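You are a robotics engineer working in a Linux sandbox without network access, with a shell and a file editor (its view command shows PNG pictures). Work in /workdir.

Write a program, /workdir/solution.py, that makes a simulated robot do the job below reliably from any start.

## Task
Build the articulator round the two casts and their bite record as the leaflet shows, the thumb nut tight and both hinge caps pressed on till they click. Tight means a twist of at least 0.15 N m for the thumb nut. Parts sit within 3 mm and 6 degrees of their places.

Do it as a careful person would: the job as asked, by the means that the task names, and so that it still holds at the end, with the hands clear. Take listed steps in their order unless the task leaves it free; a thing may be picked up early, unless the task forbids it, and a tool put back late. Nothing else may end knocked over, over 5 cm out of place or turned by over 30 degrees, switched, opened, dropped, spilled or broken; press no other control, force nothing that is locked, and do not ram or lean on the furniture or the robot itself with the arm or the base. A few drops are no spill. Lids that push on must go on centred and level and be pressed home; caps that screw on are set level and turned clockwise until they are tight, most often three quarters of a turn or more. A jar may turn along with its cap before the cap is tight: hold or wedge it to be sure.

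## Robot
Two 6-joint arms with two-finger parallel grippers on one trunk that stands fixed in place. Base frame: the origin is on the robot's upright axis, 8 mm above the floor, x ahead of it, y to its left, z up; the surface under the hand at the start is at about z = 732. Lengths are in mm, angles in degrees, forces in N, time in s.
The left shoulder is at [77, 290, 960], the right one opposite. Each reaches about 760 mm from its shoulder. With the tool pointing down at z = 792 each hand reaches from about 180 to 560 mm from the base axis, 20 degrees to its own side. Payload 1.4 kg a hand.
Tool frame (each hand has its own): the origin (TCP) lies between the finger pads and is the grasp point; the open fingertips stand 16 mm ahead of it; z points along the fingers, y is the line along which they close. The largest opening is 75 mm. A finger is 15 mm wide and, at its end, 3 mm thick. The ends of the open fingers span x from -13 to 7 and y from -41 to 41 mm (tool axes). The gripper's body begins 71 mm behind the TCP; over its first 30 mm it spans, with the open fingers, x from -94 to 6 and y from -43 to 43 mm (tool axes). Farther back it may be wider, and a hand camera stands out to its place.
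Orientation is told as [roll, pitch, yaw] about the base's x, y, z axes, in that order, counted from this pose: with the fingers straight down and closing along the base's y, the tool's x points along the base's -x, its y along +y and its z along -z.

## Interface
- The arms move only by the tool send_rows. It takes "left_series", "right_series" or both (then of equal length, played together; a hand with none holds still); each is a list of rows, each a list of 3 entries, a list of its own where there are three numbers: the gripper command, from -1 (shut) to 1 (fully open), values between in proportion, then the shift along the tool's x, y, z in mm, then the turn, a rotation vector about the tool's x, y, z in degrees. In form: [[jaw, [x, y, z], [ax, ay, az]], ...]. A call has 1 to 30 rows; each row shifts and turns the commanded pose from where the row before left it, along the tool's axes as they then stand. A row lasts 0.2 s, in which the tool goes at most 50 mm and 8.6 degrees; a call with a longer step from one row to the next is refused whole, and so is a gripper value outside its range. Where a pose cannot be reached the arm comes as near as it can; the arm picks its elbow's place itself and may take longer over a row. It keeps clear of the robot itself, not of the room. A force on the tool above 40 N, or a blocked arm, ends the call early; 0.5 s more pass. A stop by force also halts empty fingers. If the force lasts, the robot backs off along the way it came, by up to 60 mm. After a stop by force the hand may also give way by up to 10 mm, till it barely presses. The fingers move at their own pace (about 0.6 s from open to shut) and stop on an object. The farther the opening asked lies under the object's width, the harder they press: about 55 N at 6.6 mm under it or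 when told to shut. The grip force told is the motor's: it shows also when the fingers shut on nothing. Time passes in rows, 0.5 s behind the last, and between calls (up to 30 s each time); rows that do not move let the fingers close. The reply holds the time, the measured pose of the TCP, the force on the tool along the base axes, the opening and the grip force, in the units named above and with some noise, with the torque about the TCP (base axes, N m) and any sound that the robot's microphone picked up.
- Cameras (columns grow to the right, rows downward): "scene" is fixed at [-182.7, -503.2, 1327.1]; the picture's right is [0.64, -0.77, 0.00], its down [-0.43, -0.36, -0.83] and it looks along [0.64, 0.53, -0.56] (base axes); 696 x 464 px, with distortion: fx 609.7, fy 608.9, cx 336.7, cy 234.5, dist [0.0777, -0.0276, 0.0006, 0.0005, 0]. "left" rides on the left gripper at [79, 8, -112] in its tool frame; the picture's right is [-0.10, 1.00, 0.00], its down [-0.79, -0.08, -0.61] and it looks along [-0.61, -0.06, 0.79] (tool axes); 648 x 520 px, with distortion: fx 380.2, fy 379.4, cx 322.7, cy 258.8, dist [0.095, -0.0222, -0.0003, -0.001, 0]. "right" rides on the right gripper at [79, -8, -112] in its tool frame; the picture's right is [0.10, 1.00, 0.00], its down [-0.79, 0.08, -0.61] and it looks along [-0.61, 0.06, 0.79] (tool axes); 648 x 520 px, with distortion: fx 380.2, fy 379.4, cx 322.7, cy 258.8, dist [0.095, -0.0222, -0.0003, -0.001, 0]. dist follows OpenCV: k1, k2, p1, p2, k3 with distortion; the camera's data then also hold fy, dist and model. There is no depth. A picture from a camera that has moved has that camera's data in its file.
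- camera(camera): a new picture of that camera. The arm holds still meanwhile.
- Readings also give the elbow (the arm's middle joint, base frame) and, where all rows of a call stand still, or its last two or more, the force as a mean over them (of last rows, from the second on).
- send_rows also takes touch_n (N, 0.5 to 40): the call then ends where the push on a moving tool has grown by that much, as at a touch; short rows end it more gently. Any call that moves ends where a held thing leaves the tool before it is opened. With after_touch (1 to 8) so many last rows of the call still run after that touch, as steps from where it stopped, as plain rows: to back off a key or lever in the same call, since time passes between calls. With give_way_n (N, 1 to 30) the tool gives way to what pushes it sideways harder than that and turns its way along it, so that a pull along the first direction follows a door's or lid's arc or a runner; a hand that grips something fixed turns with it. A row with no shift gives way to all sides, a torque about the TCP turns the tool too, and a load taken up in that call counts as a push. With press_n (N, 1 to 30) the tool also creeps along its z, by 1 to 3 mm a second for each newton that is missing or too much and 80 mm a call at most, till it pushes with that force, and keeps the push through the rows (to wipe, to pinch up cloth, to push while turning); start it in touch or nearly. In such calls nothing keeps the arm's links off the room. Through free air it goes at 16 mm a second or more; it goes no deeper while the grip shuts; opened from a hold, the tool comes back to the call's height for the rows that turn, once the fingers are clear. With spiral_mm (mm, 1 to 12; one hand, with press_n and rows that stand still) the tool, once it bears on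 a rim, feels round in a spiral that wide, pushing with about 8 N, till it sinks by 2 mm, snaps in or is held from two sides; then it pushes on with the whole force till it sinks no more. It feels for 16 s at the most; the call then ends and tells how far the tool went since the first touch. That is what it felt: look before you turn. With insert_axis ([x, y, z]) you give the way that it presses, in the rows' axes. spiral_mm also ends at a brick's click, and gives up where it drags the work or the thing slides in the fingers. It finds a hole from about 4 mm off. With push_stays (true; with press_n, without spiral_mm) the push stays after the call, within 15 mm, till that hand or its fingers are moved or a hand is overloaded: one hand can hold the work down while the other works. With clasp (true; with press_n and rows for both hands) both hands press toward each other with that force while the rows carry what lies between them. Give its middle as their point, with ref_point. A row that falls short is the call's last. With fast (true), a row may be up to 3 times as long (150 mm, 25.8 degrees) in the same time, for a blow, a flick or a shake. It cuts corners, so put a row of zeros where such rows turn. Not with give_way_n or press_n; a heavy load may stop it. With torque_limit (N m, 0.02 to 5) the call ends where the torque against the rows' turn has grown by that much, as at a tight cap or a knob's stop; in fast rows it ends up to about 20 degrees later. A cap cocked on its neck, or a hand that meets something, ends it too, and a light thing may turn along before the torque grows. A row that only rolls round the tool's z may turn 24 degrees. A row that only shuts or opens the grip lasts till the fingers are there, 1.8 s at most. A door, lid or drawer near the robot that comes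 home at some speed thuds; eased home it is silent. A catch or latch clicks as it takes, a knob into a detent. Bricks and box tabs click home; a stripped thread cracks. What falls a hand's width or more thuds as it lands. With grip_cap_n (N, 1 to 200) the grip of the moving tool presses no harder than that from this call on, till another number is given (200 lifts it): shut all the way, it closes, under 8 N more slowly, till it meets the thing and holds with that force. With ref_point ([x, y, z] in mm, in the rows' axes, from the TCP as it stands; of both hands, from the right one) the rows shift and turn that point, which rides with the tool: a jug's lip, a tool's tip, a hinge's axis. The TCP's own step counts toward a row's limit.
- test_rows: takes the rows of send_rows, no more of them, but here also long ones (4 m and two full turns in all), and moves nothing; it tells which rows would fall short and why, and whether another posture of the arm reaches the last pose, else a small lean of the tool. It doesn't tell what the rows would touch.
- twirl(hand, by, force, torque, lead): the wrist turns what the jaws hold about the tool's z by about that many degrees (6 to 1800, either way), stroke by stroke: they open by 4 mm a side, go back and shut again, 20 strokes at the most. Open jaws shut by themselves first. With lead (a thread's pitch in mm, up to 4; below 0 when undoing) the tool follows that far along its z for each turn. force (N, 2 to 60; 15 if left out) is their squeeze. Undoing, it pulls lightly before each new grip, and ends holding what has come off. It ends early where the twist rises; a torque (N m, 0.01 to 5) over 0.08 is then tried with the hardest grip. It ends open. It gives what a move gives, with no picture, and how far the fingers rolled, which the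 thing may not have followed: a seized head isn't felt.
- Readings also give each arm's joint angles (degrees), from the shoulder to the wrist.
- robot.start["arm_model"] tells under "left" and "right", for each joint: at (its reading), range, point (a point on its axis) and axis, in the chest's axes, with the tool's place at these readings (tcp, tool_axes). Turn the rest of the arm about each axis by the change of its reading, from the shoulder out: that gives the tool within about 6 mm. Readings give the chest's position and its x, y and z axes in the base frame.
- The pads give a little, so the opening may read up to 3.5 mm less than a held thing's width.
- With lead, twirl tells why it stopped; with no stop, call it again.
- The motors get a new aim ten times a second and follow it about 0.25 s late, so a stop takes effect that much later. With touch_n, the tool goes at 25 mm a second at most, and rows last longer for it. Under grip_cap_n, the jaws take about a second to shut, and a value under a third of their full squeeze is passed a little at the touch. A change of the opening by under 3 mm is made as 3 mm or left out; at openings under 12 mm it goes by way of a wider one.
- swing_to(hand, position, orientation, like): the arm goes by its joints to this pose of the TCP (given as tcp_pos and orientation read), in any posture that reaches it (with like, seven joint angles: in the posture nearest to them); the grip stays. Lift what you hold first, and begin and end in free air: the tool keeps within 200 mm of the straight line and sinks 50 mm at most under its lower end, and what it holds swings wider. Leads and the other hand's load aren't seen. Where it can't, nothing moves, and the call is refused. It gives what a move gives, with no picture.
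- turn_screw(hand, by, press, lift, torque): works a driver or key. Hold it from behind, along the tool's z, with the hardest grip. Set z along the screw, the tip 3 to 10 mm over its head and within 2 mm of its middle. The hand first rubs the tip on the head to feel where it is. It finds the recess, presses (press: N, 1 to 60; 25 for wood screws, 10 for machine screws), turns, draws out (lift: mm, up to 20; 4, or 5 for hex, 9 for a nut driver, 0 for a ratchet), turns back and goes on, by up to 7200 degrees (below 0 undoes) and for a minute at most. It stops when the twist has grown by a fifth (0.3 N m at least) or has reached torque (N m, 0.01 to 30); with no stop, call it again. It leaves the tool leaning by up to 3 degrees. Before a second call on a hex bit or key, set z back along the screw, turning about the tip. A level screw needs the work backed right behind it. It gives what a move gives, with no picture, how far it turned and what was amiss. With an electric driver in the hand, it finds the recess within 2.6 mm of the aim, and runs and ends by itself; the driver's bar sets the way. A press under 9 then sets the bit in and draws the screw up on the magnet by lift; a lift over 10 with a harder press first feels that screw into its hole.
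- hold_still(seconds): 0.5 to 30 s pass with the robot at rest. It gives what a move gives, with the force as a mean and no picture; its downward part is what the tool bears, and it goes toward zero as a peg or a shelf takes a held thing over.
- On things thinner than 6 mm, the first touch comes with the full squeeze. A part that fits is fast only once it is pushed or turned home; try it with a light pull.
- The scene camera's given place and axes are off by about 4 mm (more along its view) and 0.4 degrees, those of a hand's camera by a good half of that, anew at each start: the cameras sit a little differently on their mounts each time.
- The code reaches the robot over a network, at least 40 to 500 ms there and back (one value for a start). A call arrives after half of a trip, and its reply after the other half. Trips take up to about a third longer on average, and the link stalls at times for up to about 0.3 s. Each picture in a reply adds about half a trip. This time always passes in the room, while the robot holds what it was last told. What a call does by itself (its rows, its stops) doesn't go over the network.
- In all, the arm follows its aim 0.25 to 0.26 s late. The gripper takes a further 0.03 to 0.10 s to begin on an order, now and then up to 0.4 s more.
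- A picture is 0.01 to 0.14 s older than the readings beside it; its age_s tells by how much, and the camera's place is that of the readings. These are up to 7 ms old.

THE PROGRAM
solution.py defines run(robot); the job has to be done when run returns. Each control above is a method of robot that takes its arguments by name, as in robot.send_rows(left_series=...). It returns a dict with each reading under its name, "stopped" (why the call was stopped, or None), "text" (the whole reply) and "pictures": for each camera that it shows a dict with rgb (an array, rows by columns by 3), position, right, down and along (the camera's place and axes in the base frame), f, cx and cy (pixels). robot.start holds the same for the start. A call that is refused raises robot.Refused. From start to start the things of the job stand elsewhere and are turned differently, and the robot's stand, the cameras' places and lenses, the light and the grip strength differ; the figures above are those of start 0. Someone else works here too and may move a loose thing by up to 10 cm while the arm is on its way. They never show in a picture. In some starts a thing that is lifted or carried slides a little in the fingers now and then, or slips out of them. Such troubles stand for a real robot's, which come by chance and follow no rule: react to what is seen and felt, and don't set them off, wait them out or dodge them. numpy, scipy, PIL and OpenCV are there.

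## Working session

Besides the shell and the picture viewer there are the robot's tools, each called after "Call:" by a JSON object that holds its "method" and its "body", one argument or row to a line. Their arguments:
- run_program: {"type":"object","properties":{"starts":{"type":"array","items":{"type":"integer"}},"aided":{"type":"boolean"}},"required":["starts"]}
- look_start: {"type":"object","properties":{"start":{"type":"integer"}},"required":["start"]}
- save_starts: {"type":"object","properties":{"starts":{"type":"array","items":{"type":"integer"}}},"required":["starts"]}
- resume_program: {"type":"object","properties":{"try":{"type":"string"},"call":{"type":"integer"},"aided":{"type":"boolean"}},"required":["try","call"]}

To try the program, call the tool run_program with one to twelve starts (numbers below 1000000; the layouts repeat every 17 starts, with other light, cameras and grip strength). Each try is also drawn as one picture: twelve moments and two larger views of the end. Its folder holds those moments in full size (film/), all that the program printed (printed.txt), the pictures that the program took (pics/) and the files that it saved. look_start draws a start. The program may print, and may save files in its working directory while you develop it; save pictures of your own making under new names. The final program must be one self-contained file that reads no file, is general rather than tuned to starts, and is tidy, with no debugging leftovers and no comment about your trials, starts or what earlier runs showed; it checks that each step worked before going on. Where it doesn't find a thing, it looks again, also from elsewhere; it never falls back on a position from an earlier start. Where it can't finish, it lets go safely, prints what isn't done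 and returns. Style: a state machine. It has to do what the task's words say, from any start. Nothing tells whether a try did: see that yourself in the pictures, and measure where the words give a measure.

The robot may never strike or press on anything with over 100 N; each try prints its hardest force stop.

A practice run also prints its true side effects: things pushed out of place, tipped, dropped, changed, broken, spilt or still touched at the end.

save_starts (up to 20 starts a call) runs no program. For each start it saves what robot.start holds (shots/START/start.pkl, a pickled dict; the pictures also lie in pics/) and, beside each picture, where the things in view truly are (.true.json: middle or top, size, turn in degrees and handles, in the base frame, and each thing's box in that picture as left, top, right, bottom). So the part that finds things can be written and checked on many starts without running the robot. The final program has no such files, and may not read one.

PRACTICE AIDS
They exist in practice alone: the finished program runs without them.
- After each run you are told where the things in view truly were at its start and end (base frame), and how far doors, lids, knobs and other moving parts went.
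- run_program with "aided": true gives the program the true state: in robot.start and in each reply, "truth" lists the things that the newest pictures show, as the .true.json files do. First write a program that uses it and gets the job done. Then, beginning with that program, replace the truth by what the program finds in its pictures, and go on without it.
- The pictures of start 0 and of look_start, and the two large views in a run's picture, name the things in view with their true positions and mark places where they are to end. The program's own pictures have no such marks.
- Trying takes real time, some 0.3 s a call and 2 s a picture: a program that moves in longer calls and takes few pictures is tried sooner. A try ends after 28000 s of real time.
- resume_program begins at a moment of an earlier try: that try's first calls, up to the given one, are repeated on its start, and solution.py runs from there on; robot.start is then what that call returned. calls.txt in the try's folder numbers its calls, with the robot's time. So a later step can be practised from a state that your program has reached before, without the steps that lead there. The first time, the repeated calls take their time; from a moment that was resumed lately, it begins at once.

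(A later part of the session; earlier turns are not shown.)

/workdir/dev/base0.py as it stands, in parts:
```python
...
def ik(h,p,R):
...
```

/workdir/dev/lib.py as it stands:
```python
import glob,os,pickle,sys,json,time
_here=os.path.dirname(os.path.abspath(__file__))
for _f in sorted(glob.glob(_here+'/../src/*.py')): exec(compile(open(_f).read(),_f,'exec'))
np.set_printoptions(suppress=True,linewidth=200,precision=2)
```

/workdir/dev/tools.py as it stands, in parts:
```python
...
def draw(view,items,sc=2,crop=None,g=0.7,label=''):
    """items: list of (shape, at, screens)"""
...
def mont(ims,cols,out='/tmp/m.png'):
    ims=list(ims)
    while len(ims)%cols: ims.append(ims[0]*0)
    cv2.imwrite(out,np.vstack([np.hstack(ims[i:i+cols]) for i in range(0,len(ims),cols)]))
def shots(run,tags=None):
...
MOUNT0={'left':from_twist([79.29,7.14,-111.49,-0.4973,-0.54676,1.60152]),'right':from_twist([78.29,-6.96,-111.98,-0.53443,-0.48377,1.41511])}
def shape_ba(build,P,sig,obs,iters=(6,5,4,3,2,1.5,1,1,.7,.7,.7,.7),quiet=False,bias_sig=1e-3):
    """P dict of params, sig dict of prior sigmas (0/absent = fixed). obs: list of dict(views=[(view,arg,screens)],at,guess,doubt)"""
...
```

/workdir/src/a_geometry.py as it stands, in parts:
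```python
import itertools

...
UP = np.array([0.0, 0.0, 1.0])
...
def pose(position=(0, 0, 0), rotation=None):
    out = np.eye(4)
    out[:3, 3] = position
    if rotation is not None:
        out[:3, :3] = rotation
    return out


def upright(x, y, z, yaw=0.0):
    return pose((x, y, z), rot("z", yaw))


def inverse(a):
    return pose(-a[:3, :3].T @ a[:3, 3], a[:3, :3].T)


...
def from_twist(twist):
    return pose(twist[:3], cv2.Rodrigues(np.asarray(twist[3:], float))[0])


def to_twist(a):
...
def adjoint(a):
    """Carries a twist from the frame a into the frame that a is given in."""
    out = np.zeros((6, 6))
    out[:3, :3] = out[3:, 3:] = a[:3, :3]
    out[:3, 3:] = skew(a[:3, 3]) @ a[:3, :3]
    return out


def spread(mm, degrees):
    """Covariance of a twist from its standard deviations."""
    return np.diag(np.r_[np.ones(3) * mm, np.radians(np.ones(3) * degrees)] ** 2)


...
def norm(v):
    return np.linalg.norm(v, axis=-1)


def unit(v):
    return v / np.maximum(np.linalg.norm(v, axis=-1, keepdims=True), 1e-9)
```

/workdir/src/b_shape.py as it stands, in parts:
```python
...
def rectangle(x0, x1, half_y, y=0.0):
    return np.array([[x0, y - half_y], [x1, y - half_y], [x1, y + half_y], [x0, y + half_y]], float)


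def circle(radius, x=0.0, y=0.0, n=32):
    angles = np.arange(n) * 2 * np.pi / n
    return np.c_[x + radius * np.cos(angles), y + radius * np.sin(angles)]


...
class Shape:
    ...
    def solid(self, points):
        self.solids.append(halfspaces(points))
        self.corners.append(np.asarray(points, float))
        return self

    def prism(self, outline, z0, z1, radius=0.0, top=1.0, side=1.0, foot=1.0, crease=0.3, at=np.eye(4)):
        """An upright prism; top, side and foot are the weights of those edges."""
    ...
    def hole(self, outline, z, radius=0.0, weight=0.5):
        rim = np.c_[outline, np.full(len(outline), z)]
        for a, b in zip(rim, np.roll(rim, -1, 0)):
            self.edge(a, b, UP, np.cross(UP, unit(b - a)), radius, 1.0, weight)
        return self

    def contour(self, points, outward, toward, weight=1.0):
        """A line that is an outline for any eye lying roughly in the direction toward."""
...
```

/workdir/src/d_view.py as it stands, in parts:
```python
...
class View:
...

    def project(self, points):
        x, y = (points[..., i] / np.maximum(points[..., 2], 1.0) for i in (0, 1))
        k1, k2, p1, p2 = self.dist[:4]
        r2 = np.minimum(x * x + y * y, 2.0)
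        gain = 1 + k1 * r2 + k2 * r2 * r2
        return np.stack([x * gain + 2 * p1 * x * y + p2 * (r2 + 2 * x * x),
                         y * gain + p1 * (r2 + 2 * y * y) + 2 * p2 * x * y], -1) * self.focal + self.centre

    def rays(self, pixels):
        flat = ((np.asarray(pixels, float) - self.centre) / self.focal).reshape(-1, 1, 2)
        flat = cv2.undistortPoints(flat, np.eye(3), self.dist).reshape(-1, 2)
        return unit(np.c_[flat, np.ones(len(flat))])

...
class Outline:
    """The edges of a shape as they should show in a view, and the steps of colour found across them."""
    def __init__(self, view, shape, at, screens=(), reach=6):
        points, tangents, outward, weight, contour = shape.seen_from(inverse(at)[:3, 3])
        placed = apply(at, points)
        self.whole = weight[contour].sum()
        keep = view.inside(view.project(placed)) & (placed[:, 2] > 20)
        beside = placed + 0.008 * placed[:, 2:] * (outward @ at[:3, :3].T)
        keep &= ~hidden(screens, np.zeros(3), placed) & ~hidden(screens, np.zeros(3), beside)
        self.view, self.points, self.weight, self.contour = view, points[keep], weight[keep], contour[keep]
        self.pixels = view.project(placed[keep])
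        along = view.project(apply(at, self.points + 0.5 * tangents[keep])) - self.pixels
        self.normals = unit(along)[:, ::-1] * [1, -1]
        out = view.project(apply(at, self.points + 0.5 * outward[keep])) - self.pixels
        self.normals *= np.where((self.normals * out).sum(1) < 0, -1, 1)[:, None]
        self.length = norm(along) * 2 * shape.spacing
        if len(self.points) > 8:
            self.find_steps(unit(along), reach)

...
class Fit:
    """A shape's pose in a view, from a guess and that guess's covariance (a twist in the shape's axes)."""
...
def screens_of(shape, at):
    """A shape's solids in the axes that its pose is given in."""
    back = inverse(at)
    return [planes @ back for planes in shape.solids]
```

View /tmp/m.png

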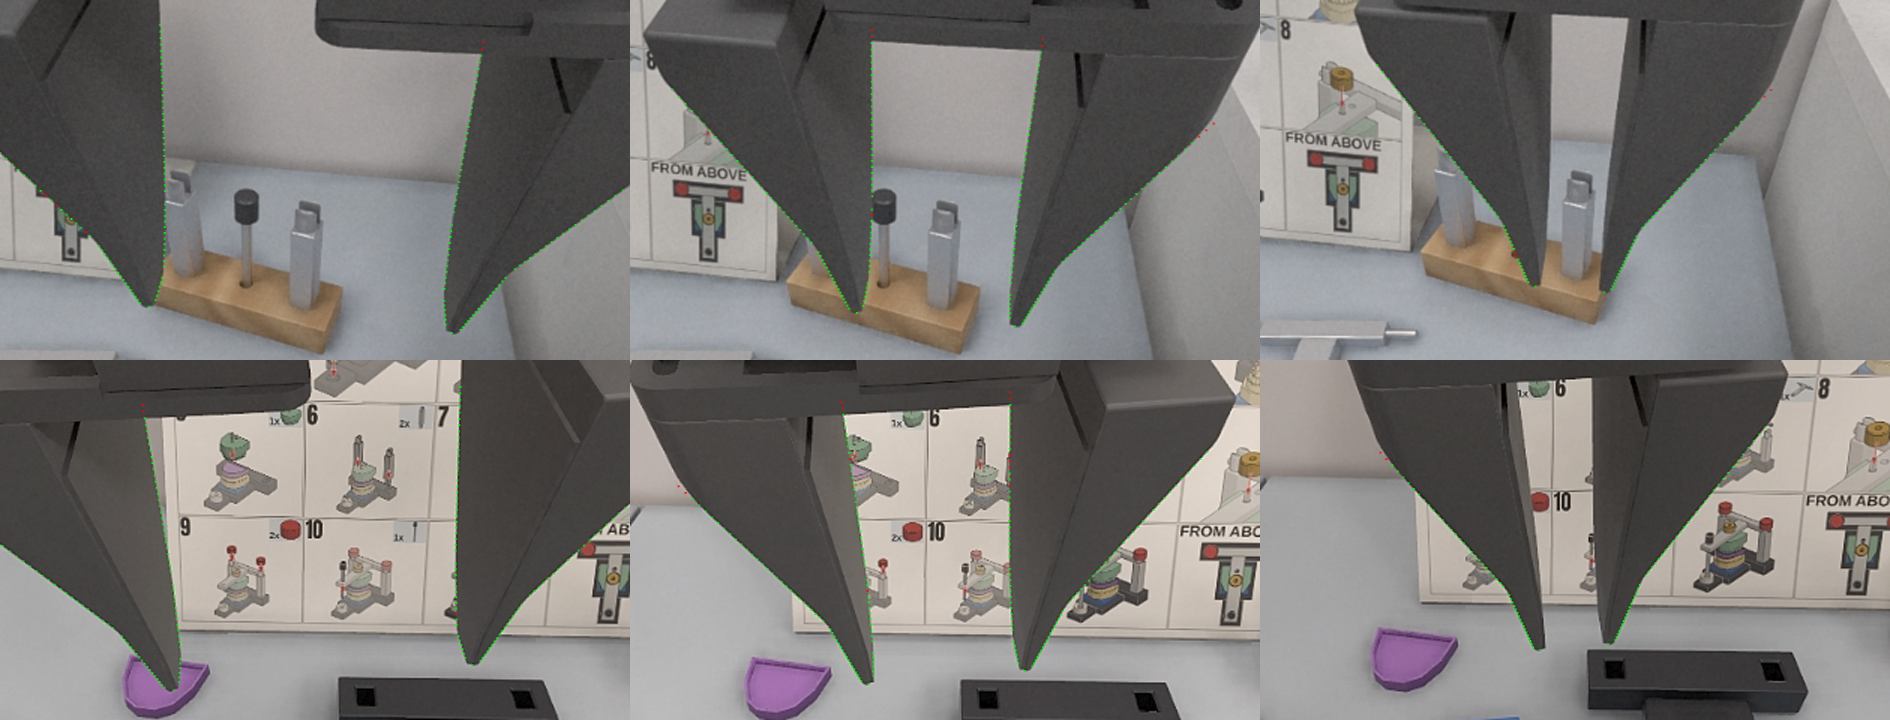

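```bash
cd /workdir; cat > src/c_parts.py <<'E'
# ---------------------------------------------------------------------------
# The gripper
# ---------------------------------------------------------------------------

FINGER_OUTER = np.array([(4.80, 2.80, 14.30), (4.96, 7.53, -12.72), (5.20, 23.14, -50.60)])
FINGER_INNER = np.array([(4.20, 0.03, 14.46), (-6.33, 0.0, 14.52), (-19.90, 0.08, -0.82), (-47.0, 1.96, -30.60)])
FINGER_SECTIONS = ((15, -6.5, 0, 2.8), (-13, -31, 0.5, 7.5), (-55, -70, 2, 25), (-70, -85, 2, 25))


def finger_outlines(gap):
    shape = Shape(1.5)
    for side in (1, -1):
        outer, inner = ((line + [0, gap / 2, 0]) * [1, side, 1] for line in (FINGER_OUTER, FINGER_INNER))
        toward = unit(np.array([79, -side * gap / 2, -100.0]))
        tip = np.array([outer[0] + [0, 0.6 * side, 0.58], inner[0] + [0, -0.6 * side, 0.58]])
        shape.contour(outer, [0, side, 0], toward).contour(tip, UP, toward, 3).contour(inner, [0, -side, 0], toward)
    return shape


@functools.lru_cache(maxsize=None)
def gripper_shape(gap):
    shape = Shape()
    for side in (1, -1):
        for pair in zip(FINGER_SECTIONS, FINGER_SECTIONS[1:]):
            shape.solid([(x, side * (gap / 2 + y), z) for z, back, *ys in pair for x in (5, back) for y in ys])
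    return shape.solid(list(itertools.product((-94, 6), (-50, 50), (-100, -67))))


E
sed -i 's/^import itertools/import functools\nimport itertools/' src/a_geometry.py
cat >> src/d_view.py <<'E'
def search(view, shape, guesses, screens=(), reach=24, colour=None, keep=1):
    """Slides each guess over the picture; gives the best (score, pose) by edges and by colour."""
    maps, pad, found = view.edge_maps, SEARCH_PAD, []
    if colour is not None:
        colour = cv2.copyMakeBorder(colour, pad, pad, pad, pad, cv2.BORDER_CONSTANT, value=0.3)
    shifts = np.arange(-reach, reach + 1, 2)
    penalty = 0.05 * (shifts[:, None] ** 2 + shifts ** 2) / reach ** 2

    def window(image, pixel):
        x, y = pixel
        return image[y - reach:y + reach + 1:2, x - reach:x + reach + 1:2]

    for guess in guesses:
        outline = Outline(view, shape, guess, screens, None)
        chosen = np.flatnonzero(outline.contour)
        if len(chosen) < 10:
            continue
        chosen = chosen[::max(1, len(chosen) // 90)]
        pixels, normals, weight = outline.pixels[chosen] + pad, outline.normals[chosen], outline.weight[chosen]
        bins = np.round(np.arctan2(normals[:, 1], normals[:, 0]) / np.pi * len(maps)).astype(int) % len(maps)
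        score = sum(w * window(maps[b], p) for w, b, p in zip(weight, bins, np.round(pixels).astype(int)))
        if colour is not None:
            inner, outer = (np.round(pixels + k * normals).astype(int) for k in (-3, 3))
            score = 0.5 * score + sum(w * (0.5 * window(colour, a) - 0.25 * window(colour, b))
                                      for w, a, b in zip(weight, inner, outer))
        score = score / weight.sum() - penalty
        row, column = np.unravel_index(np.argmax(score), score.shape)
        middle = pixels.mean(0) - pad
        before, after = view.rays([middle, middle + [shifts[column], shifts[row]]])
        found.append((float(score[row, column]), from_twist(np.r_[0, 0, 0, np.cross(before, after)]) @ guess))
    return sorted(found, key=lambda item: -item[0])[:keep]


SEARCH_PAD = 100


E
python3 - <<'E'
s=open('src/d_view.py').read()
s=s.replace("        if len(self.points) > 8:\n            self.find","        if reach and len(self.points) > 8:\n            self.find")
s=s.replace('''    def project(self''','''    @functools.cached_property
    def edge_maps(self):
        """How clearly an edge runs through each pixel, for eight directions."""
        smooth = cv2.GaussianBlur(self.image, (0, 0), 0.8)
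        dx, dy = (cv2.Sobel(smooth, cv2.CV_32F, *d) / (16 + 0.08 * smooth.mean(2, keepdims=True))
                  for d in ((1, 0), (0, 1)))
        xx, xy, yy = (dx * dx).sum(2), (dx * dy).sum(2), (dy * dy).sum(2)
        maps = []
        for angle in np.arange(8) * np.pi / 8:
            aligned = np.clip(((xx - yy) * np.cos(2 * angle) + 2 * xy * np.sin(2 * angle)) / (xx + yy + 3), 0, 1)
            aligned = cv2.blur(cv2.dilate((aligned ** 3).astype(np.float32), np.ones((3, 3))), (3, 3))
            maps.append(cv2.copyMakeBorder(aligned, *[SEARCH_PAD] * 4, cv2.BORDER_CONSTANT, value=0.2))
        return maps

    def project(self''')
open('src/d_view.py','w').write(s)
E
cat >> dev/tools.py <<'E'
def fit_mount(views,h):
    at=inverse(MOUNT0[h]);A=adjoint(MOUNT0[h]);C=A@spread(2.3,0.25)@A.T
    for v in views:
        if v.h==h and v.gap>30:
            f=Fit(v,finger_outlines(v.gap),at,C,(),20);at=f.at;C=np.linalg.inv(np.linalg.inv(C)+f.information)
    return inverse(at)
def prep(run,tags=None,mrun=None):
    V=shots(run,tags);F=shots(mrun or run,['fing']);M={h:fit_mount(F,h) for h in MOUNT0}
    for v in V:
        v.mount=M[v.h];v.scr=screens_of(gripper_shape(round(v.gap)),inverse(v.mount));v.cam=v.tool@v.mount
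    return V
def truth(run):
    T={}
    for t,r,c in pickle.load(open(f'/workdir/runs/{run}/log.pkl','rb'))[:30]:
        for x in r.get('truth',[]):
            if 'yaw' in x and not any(x['centre']==y['centre'] for y in T.get(x['name'],[])): T.setdefault(x['name'],[]).append(x)
    return T
E
cat > dev/fit_frame.py <<'E'
from tools import *
def build(P,_=None):
    s=Shape(3);r=P['r']
    s.prism(rectangle(P['bx'],84,74),0,28,r,foot=.3).prism(rectangle(P['mx'],P['bx']+1,P['my']),0,P['mz'],r,foot=.3).prism(rectangle(-84,P['mx']+1,P['ny']),0,P['nz'],r,foot=.3)
    s.hole(rectangle(P['px']-P['pl'],P['px']+P['pl'],P['pw']),P['mz'],0,.3).hole(circle(P['tr'],P['tx']),P['nz'],0,.3)
    for sg in(1,-1): s.hole(rectangle(P['sx']-P['sl'],P['sx']+P['sl'],P['sw'],sg*P['sy']),28,0,.3)
    return s
P=dict(r=.7,bx=48,mx=-26,my=33,mz=18,ny=20,nz=14,px=10,pl=20,pw=15,tr=10,tx=-62,sx=66,sl=8,sw=6,sy=55)
P={k:v+.0123 for k,v in P.items()}
if os.path.exists('frameP.json'): P=json.load(open('frameP.json'))
obs=[];S=build(P)
for r in sys.argv[1:]:
    t=truth(r)['articulator frame'][0];F=upright(*t['centre'][:2],t['foot_top_z'][0],t['yaw']+90)
    for v in prep(r,['cal']):
        g=inverse(v.cam)@F;L=v.image.mean(2);dark=(L<0.45*np.percentile(L[:200],70)).astype(np.float32)
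        f=search(v,S,[from_twist([0,0,0,0,0,a])@g for a in(-.06,0,.06)],v.scr,70,dark)
        if not f: continue
        fit=Fit(v,S,f[0][1],spread(15,4),v.scr,10)
        if fit.seen>.4 and f[0][0]>.5: obs.append(dict(views=[(v,None,v.scr)],at=fit.at,guess=g,doubt=spread(30,6),F=F))
P=shape_ba(build,P,{'*':3,'r':.3},obs[::2],iters=(3,2,2,1.5,1,.7,.7,.7),bias_sig=float(os.environ.get('B',1e-3)));S=build(P)
json.dump(P,open('frameP.json','w'))
out=[]
for o in obs:
    v=o['views'][0][0];f=Fit(v,S,o['at'],spread(30,6),v.scr,6);o['fit']=f
    out.append(dict(run=v.run,h=v.h,i=v.i,tool=v.tool,q=v.q,qprev=v.qprev,mount=v.mount,at=f.at,H=f.information,score=f.score,seen=f.seen,F=o['F']))
pickle.dump(out,open('framefits.pkl','wb'))
print(np.percentile([o['score'] for o in out],[0,5,25,50,100]))
mont([draw(o['views'][0][0],[(S,o['fit'].at,o['views'][0][2])],2,(300,250),label='%.2f %.2f'%(o['fit'].score,o['fit'].seen)) for o in obs[::len(obs)//6+1]],3)
E
cd dev; time python3 fit_frame.py 007_start{0,1,4,12};  B=1 python3 fit_frame.py 007_start{0,1,4,12}
```

```text
bash:  1707 Killed                     python3 fit_frame.py 007_start{0,1,4,12}

real	2m33.335s
user	0m15.272s
sys	0m55.750s
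bash:  1711 Killed                     B=1 python3 fit_frame.py 007_start{0,1,4,12}
```

View /tmp/m.png

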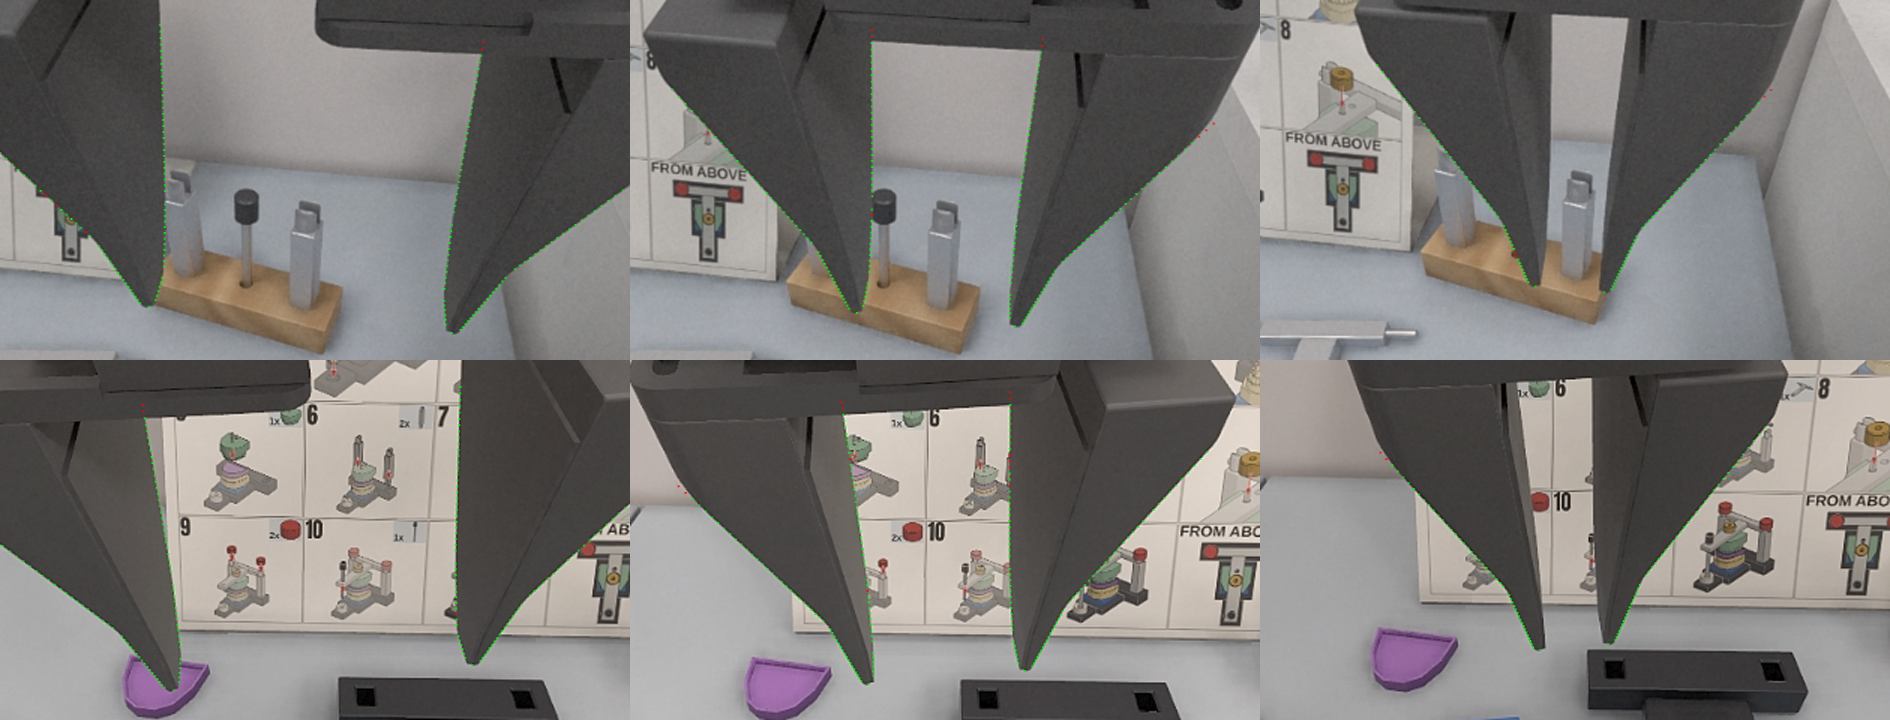

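```bash
cd /workdir/dev; sed -i 's/^        if not f: continue/        del v.edge_maps\n        if not f: continue/' fit_frame.py; export OPENBLAS_NUM_THREADS=1; sed -i '1i import os;os.environ["OPENBLAS_NUM_THREADS"]="1"' lib.py; time python3 fit_frame.py 007_start{0,1,4,12};  B=1 python3 fit_frame.py 007_start{0,1,4,12}
```

```text
r=2.14(0.08), bx=47.55(0.04), mx=-29.61(0.04), my=36.03(0.02), mz=17.56(0.05), ny=20.10(0.02), nz=16.76(0.09), px=7.78(0.06), pl=20.55(0.05), pw=15.30(0.07), tr=9.75(0.04), tx=-63.11(0.06), sx=64.53(0.07), sl=8.04(0.06), sw=7.30(0.07), sy=55.08(0.07) bias -0.00(0.00) | med miss 0.27 inl 0.79 n 95
[0.71 0.75 0.82 0.86 0.94]
r=1.89(0.08), bx=47.54(0.05), mx=-29.92(0.04), my=36.10(0.02), mz=18.18(0.06), ny=20.05(0.02), nz=18.48(0.10), px=7.59(0.06), pl=20.22(0.06), pw=15.59(0.07), tr=9.62(0.04), tx=-63.22(0.06), sx=64.63(0.07), sl=7.82(0.07), sw=6.88(0.08), sy=54.84(0.07) bias -0.25(0.04) | med miss 0.21 inl 0.78 n 95
[0.66 0.76 0.8  0.83 0.92]
real	0m35.618s
user	0m33.309s
sys	0m2.033s
```

View /tmp/m.png

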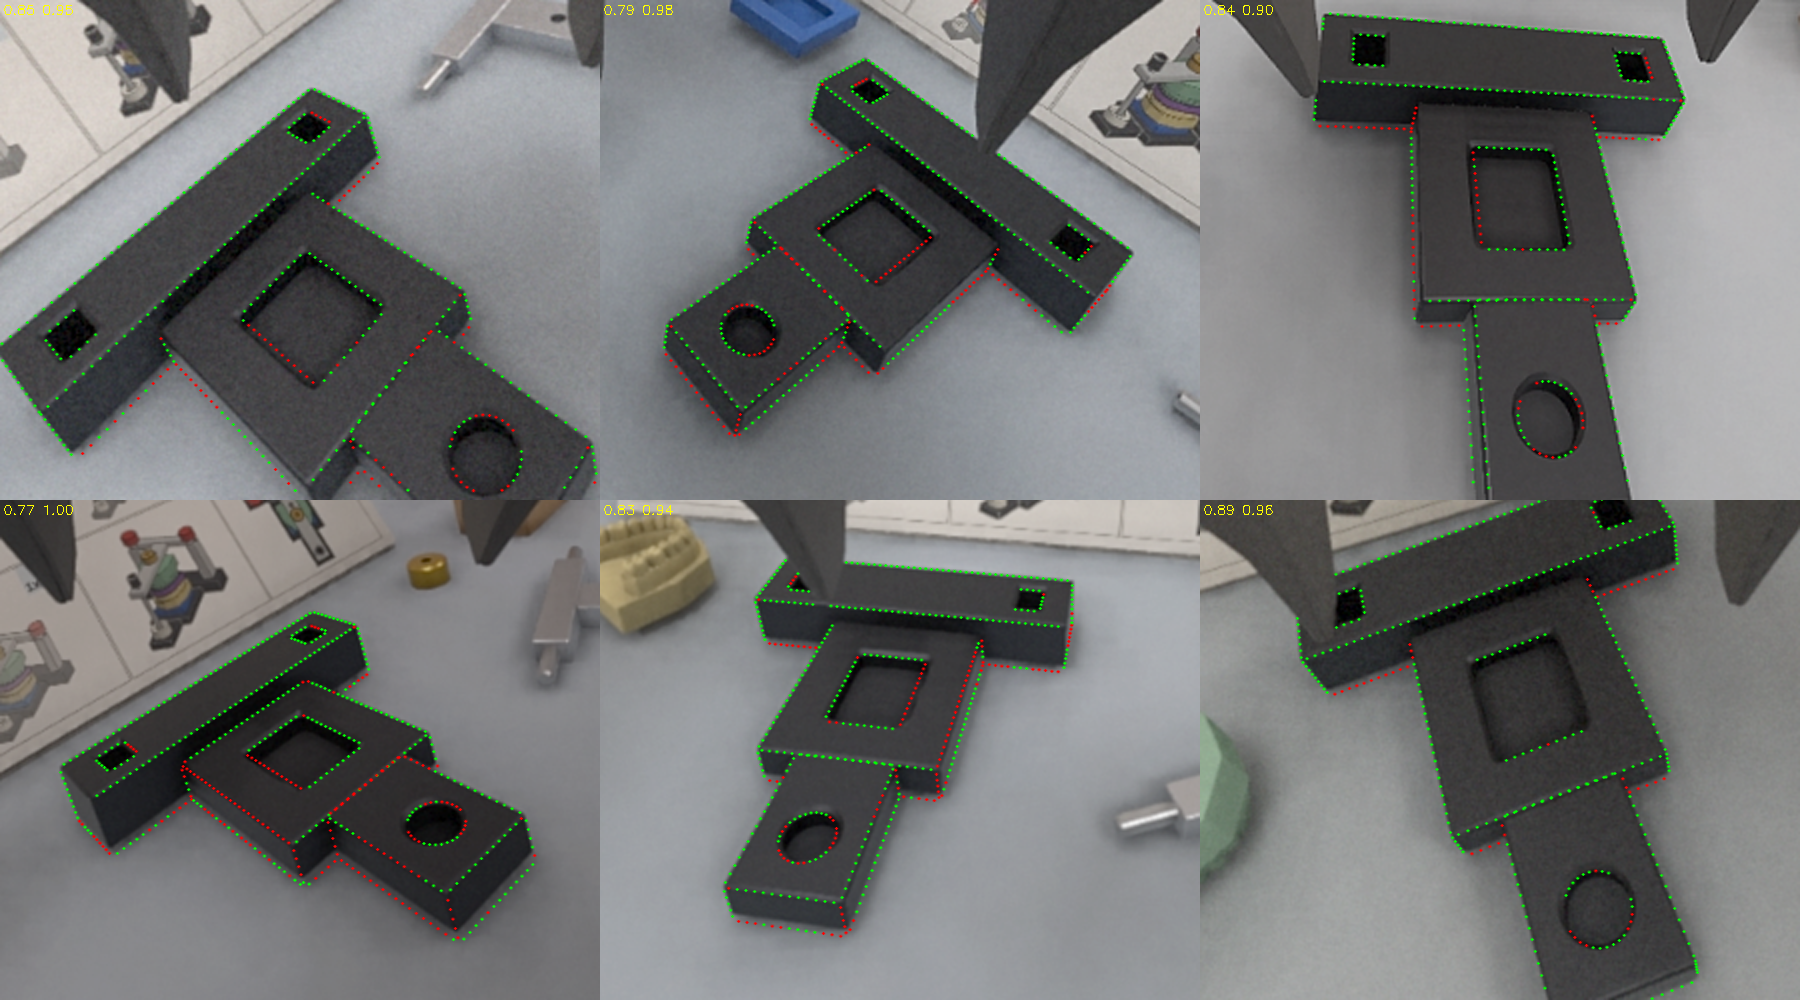

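```bash
cd /workdir/dev; sed -i "s/),0,28,r,foot=.3)/),P['z0'],28,r,foot=.7)/; s/),0,P\['mz'\],r,foot=.3/),P['z0'],P['mz'],r,foot=.7/; s/),0,P\['nz'\],r,foot=.3/),P['z0'],P['nz'],r,foot=.7/; s/P\['pw'\]),P\['mz'\]/P['pw']),P['hz']/; s/P\['tx'\]),P\['nz'\]/P['tx']),P['hz']/; s/P\['sy'\]),28,/P['sy']),P['sz'],/; s/P=json.load(open('frameP.json'))/P={**dict(z0=2.01,hz=17.5,sz=27.5),**json.load(open('frameP.json'))}/" fit_frame.py; B=1 python3 fit_frame.py 007_start{0,1,4,12};B=1 python3 fit_frame.py 007_start{0,1,4,12}
cat > fit_arm.py <<'E'
from tools import *
from scipy.optimize import least_squares
D=[d for d in pickle.load(open('framefits.pkl','rb')) if d['score']>.8]
base0.LO-=30;base0.HI+=30
for run in sorted(set(d['run'] for d in D)):
    for h in('left','right'):
        E=[]
        for d in D:
            if d['run']==run and d['h']==h:
                T=d['F']@inverse(d['at'])@inverse(d['mount'])
                q=base0.ik(h,T[:3,3],T[:3,:3]);q0=base0.ik(h,d['tool'][:3,3],d['tool'][:3,:3])
                if q is not None: E.append(np.r_[q-q0,T[:3,3]-d['tool'][:3,3]])
                if q is not None and run.endswith('t0') and h=='left': print(d['i'],q0.round(0),q-q0,np.sign(d['q']-d['qprev']))
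        print(run,h,np.mean(E,0),np.std(E,0))
E
python3 fit_arm.py
```

```text
z0=3.27(0.06), hz=16.78(0.12), sz=26.48(0.36), r=1.93(0.08), bx=47.63(0.05), mx=-29.95(0.03), my=36.08(0.02), mz=18.30(0.05), ny=20.03(0.02), nz=18.65(0.07), px=8.60(0.09), pl=20.64(0.06), pw=16.42(0.07), tr=9.62(3.00), tx=-63.22(3.00), sx=65.82(0.19), sl=8.31(0.10), sw=6.48(0.09), sy=55.21(0.17) bias -0.02(0.04) | med miss 0.13 inl 0.92 n 94
[0.75 0.8  0.85 0.89 0.98]
z0=3.24(0.06), hz=16.74(0.15), sz=26.54(0.39), r=1.91(0.08), bx=47.63(0.05), mx=-29.98(0.03), my=36.09(0.02), mz=18.26(0.05), ny=20.03(0.02), nz=18.60(0.07), px=8.46(0.09), pl=20.83(0.07), pw=16.45(0.08), tr=9.62(3.00), tx=-63.22(3.00), sx=65.75(0.19), sl=8.32(0.10), sw=6.46(0.09), sy=55.24(0.18) bias -0.05(0.04) | med miss 0.13 inl 0.93 n 95
[0.76 0.8  0.85 0.89 0.98]
16 [ 41.  11. 113.  36.  99.  -1.] [ 1.34 -1.6   1.87 -2.17  0.96 -2.44] [ 1. -1.  1. -1.  1. -1.]
18 [ 18.  27.  81.  71.  75. -54.] [ 0.65 -2.39  3.3  -3.46  0.43 -2.88] [-1.  1. -1.  1. -1. -1.]
20 [ 28.  16. 102.  58.  87. -26.] [ 0.85 -1.96  2.29 -2.57  0.48 -2.62] [ 1. -1.  1. -1.  1.  1.]
22 [ 17.   0. 122.  36.  72. -13.] [ 1.   -2.37  2.2  -2.3   0.71 -2.86] [-1. -1.  1. -1. -1.  1.]
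25 [ 16.  -1. 123.  36.  72. -12.] [ 0.81 -2.21  1.95 -2.11  0.44 -2.98] [-1.  1. -1. -1. -1. -1.]
28 [ 16.   0. 122.  34.  70. -12.] [ 0.67 -2.3   2.1  -2.26  0.58 -2.87] [ 1. -1.  1.  1.  1.  1.]
30 [ 23.  15. 104.  51.  79. -61.] [ 0.53 -1.99  2.37 -2.82  0.38 -2.83] [ 1.  1. -1.  1.  1. -1.]
32 [ 25.  35.  83.  68.  82. -64.] [ 0.48 -2.3   3.52 -4.02  0.32 -2.76] [ 1.  1. -1.  1.  1. -1.]
34 [ 29.  35.  83.  64.  83. -29.] [ 0.39 -1.96  3.04 -3.43  0.1  -3.09] [ 1.  1.  1. -1.  1.  1.]
36 [ 41.   1. 117.  40.  99.  -7.] [ 1.46 -1.72  1.7  -1.99  1.07 -2.37] [ 1. -1.  1. -1.  1.  1.]
39 [ 42.  -0. 119.  40. 100.  -6.] [ 1.73 -1.84  1.84 -2.06  1.09 -2.35] [-1.  1. -1. -1. -1. -1.]
42 [ 42.   2. 117.  39.  99.  -7.] [ 1.24 -1.64  1.57 -1.86  0.8  -2.53] [ 1. -1.  1.  1.  1.  1.]
44 [ 39.  24.  98.  48.  95. -44.] [ 0.69 -1.7   2.31 -2.77  0.02 -3.16] [-1.  1. -1.  1. -1. -1.]
46 [34. 29. 85. 58. 97. 13.] [ 1.18 -1.76  2.57 -2.81  0.52 -2.56] [-1.  1. -1.  1.  1.  1.]
48 [ 21.   8. 133.  14.  70. -53.] [ 0.94 -1.9   2.04 -2.42  0.76 -2.97] [-1. -1.  1. -1. -1. -1.]
50 [ 42.  34.  72.  75. 108.  45.] [ 1.2  -0.29  0.27 -1.06  0.44 -1.86] [ 1.  1. -1.  1.  1.  1.]
53 [ 42.  33.  73.  75. 110.  46.] [ 1.43 -0.36  0.28 -0.93  0.41 -1.92] [-1.  1. -1. -1. -1. -1.]
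56 [ 42.  36.  72.  74. 108.  45.] [ 1.26 -0.27  0.34 -1.18  0.36 -2.03] [ 1. -1.  1.  1.  1.  1.]
58 [37. 31. 88. 58. 98. 21.] [ 1.39 -1.46  2.27 -2.68  0.75 -2.37] [-1. -1.  1. -1. -1. -1.]
60 [ 22.  15. 108.  44.  83.  20.] [ 0.98 -1.98  2.18 -2.38  0.68 -2.68] [-1. -1.  1. -1. -1. -1.]
62 [ 44.  27. 101.  49. 115.  73.] [ 1.39 -0.91  1.39 -1.82  0.67 -1.91] [ 1.  1. -1.  1.  1.  1.]
64 [ 31.   3. 127.  31.  88. -54.] [ 0.99 -1.9   1.82 -2.13  0.54 -2.89] [-1. -1.  1. -1. -1. -1.]
67 [ 30.   1. 129.  31.  88. -55.] [ 1.06 -2.01  1.92 -2.22  0.65 -2.84] [-1.  1. -1. -1. -1. -1.]
70 [ 30.   3. 127.  29.  87. -56.] [ 0.59 -1.87  1.71 -2.05  0.35 -3.02] [ 1. -1.  1.  1.  1.  1.]
007_start0 left [ 1.01 -1.69  1.95 -2.31  0.56 -2.62 -0.44 -3.18  1.55] [0.35 0.61 0.8  0.71 0.26 0.38 1.88 1.77 1.59]
007_start0 right [ 0.07  0.15  0.51 -0.55 -0.02 -2.27  0.29 -0.74 -3.37] [0.19 0.3  0.59 0.48 0.16 0.15 1.75 1.04 0.76]
007_start1 left [-0.23 -1.54  2.19 -1.61 -0.6   4.45 -3.85 -1.18  0.56] [0.21 0.34 0.96 0.75 0.19 0.23 1.32 1.73 1.5 ]
007_start1 right [ 0.14  2.54 -3.89  3.28  1.17 -5.15  2.74 -4.77 -3.05] [0.17 0.67 1.45 0.73 0.22 0.14 1.88 1.13 1.57]
007_start12 left [ 0.83  1.76 -2.84  2.95  3.32  1.9   1.06  2.76  1.72] [0.33 0.98 1.94 1.51 0.25 0.31 2.19 2.3  3.52]
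007_start12 right [-0.38  1.47 -1.59  2.2   1.24  0.58  2.61 -7.9  -6.48] [0.18 0.79 1.66 1.01 0.23 0.2  1.41 1.07 1.46]
007_start4 left [ 0.32 -2.77  3.61 -3.32 -0.33 -0.55 -2.21 -2.04  2.01] [0.29 0.43 1.14 1.05 0.18 0.31 1.15 1.67 2.51]
007_start4 right [-0.62  1.81 -2.91  3.66  0.02 -1.41  1.48 -7.79 -2.43] [0.31 0.41 0.73 0.63 0.49 0.28 1.16 1.59 2.9 ]
```

```bash
cd /workdir/dev; cat > fit_arm.py <<'E'
from tools import *
from scipy.optimize import least_squares
D=[d for d in pickle.load(open('framefits.pkl','rb')) if d['score']>.8]
def fk(h,q): return pose(*base0.fk(h,q))
def levers(q):
    a=np.radians(np.cumsum(q[1:4]));l1=264*np.sin(a[0]);l2=245*np.sin(a[1])-60*np.cos(a[1]);l3=130*np.sin(a[2])
    return np.array([0,(1.3*l1+l2+l3*.6)/500,(l2+l3*.6)/250,l3/130,np.sin(np.radians(q[4]-90))*-np.cos(a[2]),0])
def model(d,x):
    dq=x[6:12]+x[12:18]*levers(d['q'])+x[18:24]*np.sign(d['q']-d['qprev'])
    S=lambda t:from_twist(np.r_[t[:3],np.radians(t[3:])])
    return S(x[24:30])@fk(d['h'],d['q']+dq)@inverse(fk(d['h'],d['q']))@d['tool']@S(x[:6])
Z=1e-4
for name,sig in(('tool',[4]*3+[4]*3+[Z]*24),('tool+off',[4]*6+[.7]*6+[Z]*18),('tool+off+sag',[4]*6+[.7]*6+[.7]*6+[Z]*12),('+lash',[4]*6+[.7]*6+[.7]*6+[.3]*6+[Z]*6),('rot+off+sag+lash',[Z]*3+[4]*3+[.7]*6+[.7]*6+[.3]*6+[Z]*6)):
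  print(name)
  for run in sorted(set(d['run'] for d in D)):
    DD=[d for d in D if d['run']==run]
    def errs(x):
        return [to_twist(inverse(d['at'])@inverse(model(d,x[:30] if d['h']=='left' else x[30:60])@d['mount'])@d['F']@upright(*x[60:])) for d in DD]
    W=[np.linalg.cholesky(np.linalg.inv(np.linalg.inv(d['H'])+spread(.5,.1))).T for d in DD]
    s=np.r_[sig,sig,[.3]*4]
    r=least_squares(lambda y:np.r_[np.concatenate([w@e for w,e in zip(W,errs(y*s))]),y],np.zeros(64),loss='soft_l1',f_scale=2,max_nfev=15)
    x=r.x*s;e=np.array(errs(x));print(' ',run,'rms',e[:,:3].std(0),np.degrees(e[:,3:]).std(0),'cost %.0f'%r.cost)
    if name[0] in '+r':
        for y in(x[:30],x[30:60]): print('     ',y[:6],y[6:11],y[13:17],y[18:24])
E
python3 fit_arm.py
```

```text
tool
  007_start0 rms [2.71 3.19 1.52] [0.76 0.46 0.27] cost 961
  007_start1 rms [1.85 1.55 1.99] [0.51 0.75 0.26] cost 832
  007_start12 rms [10.    4.31  3.43] [1.09 1.43 0.32] cost 2389
  007_start4 rms [1.71 2.06 3.29] [0.79 0.92 0.31] cost 1069
tool+off
  007_start0 rms [0.78 0.75 0.66] [0.18 0.16 0.17] cost 203
  007_start1 rms [0.75 0.93 0.63] [0.19 0.15 0.16] cost 233
  007_start12 rms [0.88 0.94 1.43] [0.28 0.35 0.16] cost 238
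  007_start4 rms [1.21 1.16 1.69] [0.27 0.32 0.18] cost 393
tool+off+sag
  007_start0 rms [0.81 0.72 0.57] [0.2  0.16 0.18] cost 181
  007_start1 rms [0.77 0.9  0.58] [0.21 0.14 0.16] cost 205
  007_start12 rms [0.85 0.95 1.39] [0.29 0.36 0.14] cost 203
  007_start4 rms [1.24 1.11 1.55] [0.28 0.34 0.19] cost 328
+lash
  007_start0 rms [0.58 0.47 0.48] [0.18 0.16 0.13] cost 112
      [ 1.76  1.55 -2.29 -0.34 -0.19  2.9 ] [ 0.67 -1.49  1.29 -2.38  0.19] [ 1.14 -0.19  0.3  -0.27] [-0.12 -0.01 -0.01 -0.02 -0.03  0.02]
      [ 1.14 -1.76 -1.24  0.14 -0.1  -2.49] [-0.23  0.33 -0.09 -0.46 -0.26] [ 0.42 -0.19  0.51 -0.27] [-0.14 -0.07 -0.02 -0.03 -0.11 -0.07]
  007_start1 rms [0.57 0.72 0.48] [0.18 0.14 0.13] cost 144
      [ 1.35 -3.64  0.42 -0.06 -0.33 -4.54] [ 0.22 -1.37  0.61 -0.8  -0.53] [ 1.1  -0.15  0.49 -1.02] [-0.12 -0.03 -0.01 -0.03 -0.09 -0.02]
      [ 0.12 -3.85 -1.71 -0.06  0.19 -5.19] [-0.21  1.46 -0.88  1.42  1.16] [-0.17 -0.27  0.53  0.32] [-0.12 -0.05  0.02 -0.01 -0.11 -0.1 ]
  007_start12 rms [0.8  0.64 1.17] [0.24 0.35 0.14] cost 137
      [ 0.24 -0.46 -2.21 -0.    0.22 -1.38] [ 0.99  1.72 -1.17  1.28  3.39] [-0.77  0.06  0.56  0.6 ] [-0.2  -0.06 -0.03 -0.02 -0.09 -0.06]
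      [0.94 1.14 2.02 0.12 0.22 1.12] [-0.19  0.25 -0.3   1.4   1.4 ] [ 0.36 -0.05  0.77  0.46] [-0.07 -0.16 -0.08 -0.02 -0.06 -0.02]
  007_start4 rms [1.15 0.95 1.35] [0.26 0.34 0.14] cost 250
      [ 2.16 -0.14 -0.48 -0.26 -0.24  0.69] [ 0.58 -3.48  1.95 -2.64 -0.54] [ 2.38 -0.07  0.82 -1.11] [-0.13 -0.05 -0.06 -0.03 -0.08  0.  ]
      [ 1.08 -0.48 -0.85  0.1   0.41 -1.29] [-0.77  0.81 -2.53  2.04  0.25] [0.26 1.18 0.92 0.51] [-0.12 -0.12 -0.03  0.03 -0.07 -0.07]
rot+off+sag+lash
  007_start0 rms [0.71 0.56 0.47] [0.22 0.16 0.13] cost 157
      [ 0.    0.   -0.   -0.34  0.02  1.27] [ 0.54 -2.16  1.25 -2.25  0.22] [ 1.43 -0.05  0.64 -0.75] [-0.12  0.    0.01 -0.03 -0.04  0.  ]
      [ 0.   -0.   -0.    0.12  0.06 -0.34] [-0.28  0.06 -0.2  -0.49 -0.19] [ 0.43  0.09  0.5  -0.64] [-0.14 -0.07 -0.01 -0.02 -0.12 -0.07]
  007_start1 rms [0.63 0.77 0.5 ] [0.17 0.14 0.13] cost 179
      [ 0.   -0.   -0.    0.02 -0.14 -0.23] [ 0.32 -1.47  0.78 -1.11 -0.5 ] [ 1.03  0.07  0.3  -1.01] [-0.11 -0.04 -0.02 -0.03 -0.08 -0.02]
      [ 0.   -0.   -0.   -0.01  0.2  -0.72] [-0.27  0.88 -0.68  1.48  1.21] [ 0.03 -0.21  0.69 -0.01] [-0.12 -0.05  0.02 -0.01 -0.11 -0.1 ]
  007_start12 rms [0.89 0.69 1.18] [0.26 0.35 0.14] cost 148
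      [ 0.   -0.   -0.    0.01  0.19 -0.85] [ 0.97  1.4  -1.21  1.62  3.38] [-0.62 -0.12  1.    0.23] [-0.2  -0.04 -0.01 -0.03 -0.09 -0.06]
      [ 0.    0.    0.    0.08  0.33 -0.18] [-0.17  0.53 -0.23  1.14  1.48] [0.25 0.05 0.45 0.57] [-0.07 -0.16 -0.09 -0.02 -0.06 -0.02]
  007_start4 rms [1.17 0.96 1.38] [0.28 0.34 0.15] cost 274
      [ 0.    0.   -0.   -0.29 -0.1   0.78] [ 0.45 -3.7   2.27 -2.76 -0.63] [ 2.28 -0.01  0.63 -1.57] [-0.15 -0.04 -0.04 -0.04 -0.08 -0.  ]
      [ 0.   -0.   -0.    0.05  0.52 -0.7 ] [-0.73  0.46 -2.43  1.97  0.42] [0.33 1.38 0.81 0.15] [-0.11 -0.13 -0.03  0.04 -0.07 -0.08]
```

```bash
cd /workdir/dev; python3 - <<'E'
s=open('fit_arm.py').read()
s=s.replace("np.sign(d['q']-d['qprev'])","np.sign(d['q']-d['qprev'])+x[24:30]*(d['q']-[30,30,90,50,90,0])/30").replace("S(x[24:30])@fk","fk")
i=s.index("for name,sig in");j=s.index("\n",i)
s=s[:i]+"for name,sig in(('off+lash',[1]*3+[.2]*3+[3]*6+[Z]*6+[.1]*6+[Z]*6),('+sag',[1]*3+[.2]*3+[3]*6+[.7]*6+[.1]*6+[Z]*6),('scale',[1]*3+[.2]*3+[3]*6+[.7]*6+[.1]*6+[.3]*6)):"+s[j:]
s+='''
    if name[0]=='+': print('     med',np.median(np.abs(e[:,:3]),0),np.degrees(np.median(np.abs(e[:,3:]),0)),[(d['i'],round(d['seen'],2),round(float(norm(w@k)),1)) for d,w,k in zip(DD,W,e) if norm(w@k)>4])
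'''
open('fit_arm.py','w').write(s)
E
python3 fit_arm.py
```

```text
off+lash
  007_start0 rms [0.56 0.5  0.54] [0.15 0.16 0.13] cost 135
  007_start1 rms [0.91 0.92 1.02] [0.23 0.18 0.13] cost 244
  007_start12 rms [0.9  0.68 1.18] [0.24 0.37 0.14] cost 162
  007_start4 rms [1.2  1.02 1.47] [0.24 0.32 0.13] cost 306
+sag
  007_start0 rms [0.6  0.47 0.48] [0.19 0.15 0.14] cost 112
      [ 1.6  -0.56 -1.48 -0.3  -0.14  0.03] [ 0.72 -1.91  1.66 -2.39  0.23] [ 1.38 -0.39  0.5  -0.43] [-0.11 -0.02 -0.01 -0.02 -0.03  0.02]
      [ 1.16  0.15 -0.7   0.14 -0.08 -0.02] [-0.19  0.18 -0.02 -0.44 -0.24] [ 0.46 -0.2   0.56 -0.36] [-0.13 -0.07 -0.01 -0.03 -0.1  -0.06]
     med [0.3  0.21 0.37] [0.13 0.11 0.08] [(85, np.float64(1.0), 5.3)]
  007_start1 rms [0.58 0.75 0.47] [0.18 0.14 0.13] cost 141
      [ 1.3  -0.06  0.38 -0.04 -0.28 -0.02] [ 0.15 -1.59  1.03 -0.95 -0.52] [ 1.18 -0.3   0.5  -1.05] [-0.11 -0.03 -0.02 -0.03 -0.08 -0.02]
      [ 0.3  -0.01 -1.14 -0.07  0.16 -0.02] [-0.14  1.61 -1.7   1.63  1.17] [-0.22  0.22  0.57  0.2 ] [-0.11 -0.05  0.02 -0.01 -0.1  -0.09]
     med [0.38 0.38 0.34] [0.09 0.1  0.08] [(50, np.float64(0.91), 5.1), (85, np.float64(1.0), 4.9), (89, np.float64(0.94), 6.4)]
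  007_start12 rms [0.84 0.67 1.18] [0.24 0.35 0.14] cost 129
      [ 0.37  0.47 -1.24 -0.02  0.14 -0.02] [ 0.97  1.84 -1.59  1.57  3.39] [-0.84  0.15  0.71  0.47] [-0.19 -0.03 -0.01 -0.03 -0.08 -0.05]
      [ 0.88  0.21  1.03  0.09  0.19 -0.  ] [-0.25  0.64 -0.9   1.47  1.36] [0.21 0.3  0.6  0.53] [-0.07 -0.14 -0.06 -0.01 -0.06 -0.02]
     med [0.51 0.33 0.38] [0.14 0.05 0.09] [(50, np.float64(0.85), 5.2), (53, np.float64(0.87), 5.8), (67, np.float64(0.9), 4.3), (128, np.float64(0.95), 6.7)]
  007_start4 rms [1.15 0.91 1.29] [0.26 0.34 0.14] cost 231
      [ 1.94 -0.36 -0.03 -0.21 -0.16  0.01] [ 0.47 -3.93  2.62 -2.79 -0.56] [ 2.54 -0.36  0.87 -1.24] [-0.13 -0.04 -0.05 -0.02 -0.06  0.  ]
      [ 0.97  0.28 -0.47  0.06  0.34 -0.02] [-0.68  1.16 -5.99  2.49  0.27] [0.17 3.87 0.54 0.32] [-0.11 -0.11 -0.02  0.03 -0.06 -0.06]
     med [0.58 0.43 0.49] [0.12 0.15 0.08] [(20, np.float64(1.0), 4.1), (62, np.float64(0.92), 4.7), (85, np.float64(0.9), 4.4), (89, np.float64(0.93), 4.8), (99, np.float64(0.9), 14.5), (119, np.float64(0.95), 6.8), (122, np.float64(0.95), 6.4)]
scale
  007_start0 rms [0.61 0.45 0.45] [0.18 0.16 0.13] cost 104
  007_start1 rms [0.58 0.7  0.49] [0.16 0.14 0.13] cost 122
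  007_start12 rms [0.79 0.62 1.16] [0.22 0.35 0.12] cost 116
  007_start4 rms [1.18 0.89 1.23] [0.25 0.33 0.14] cost 205
```

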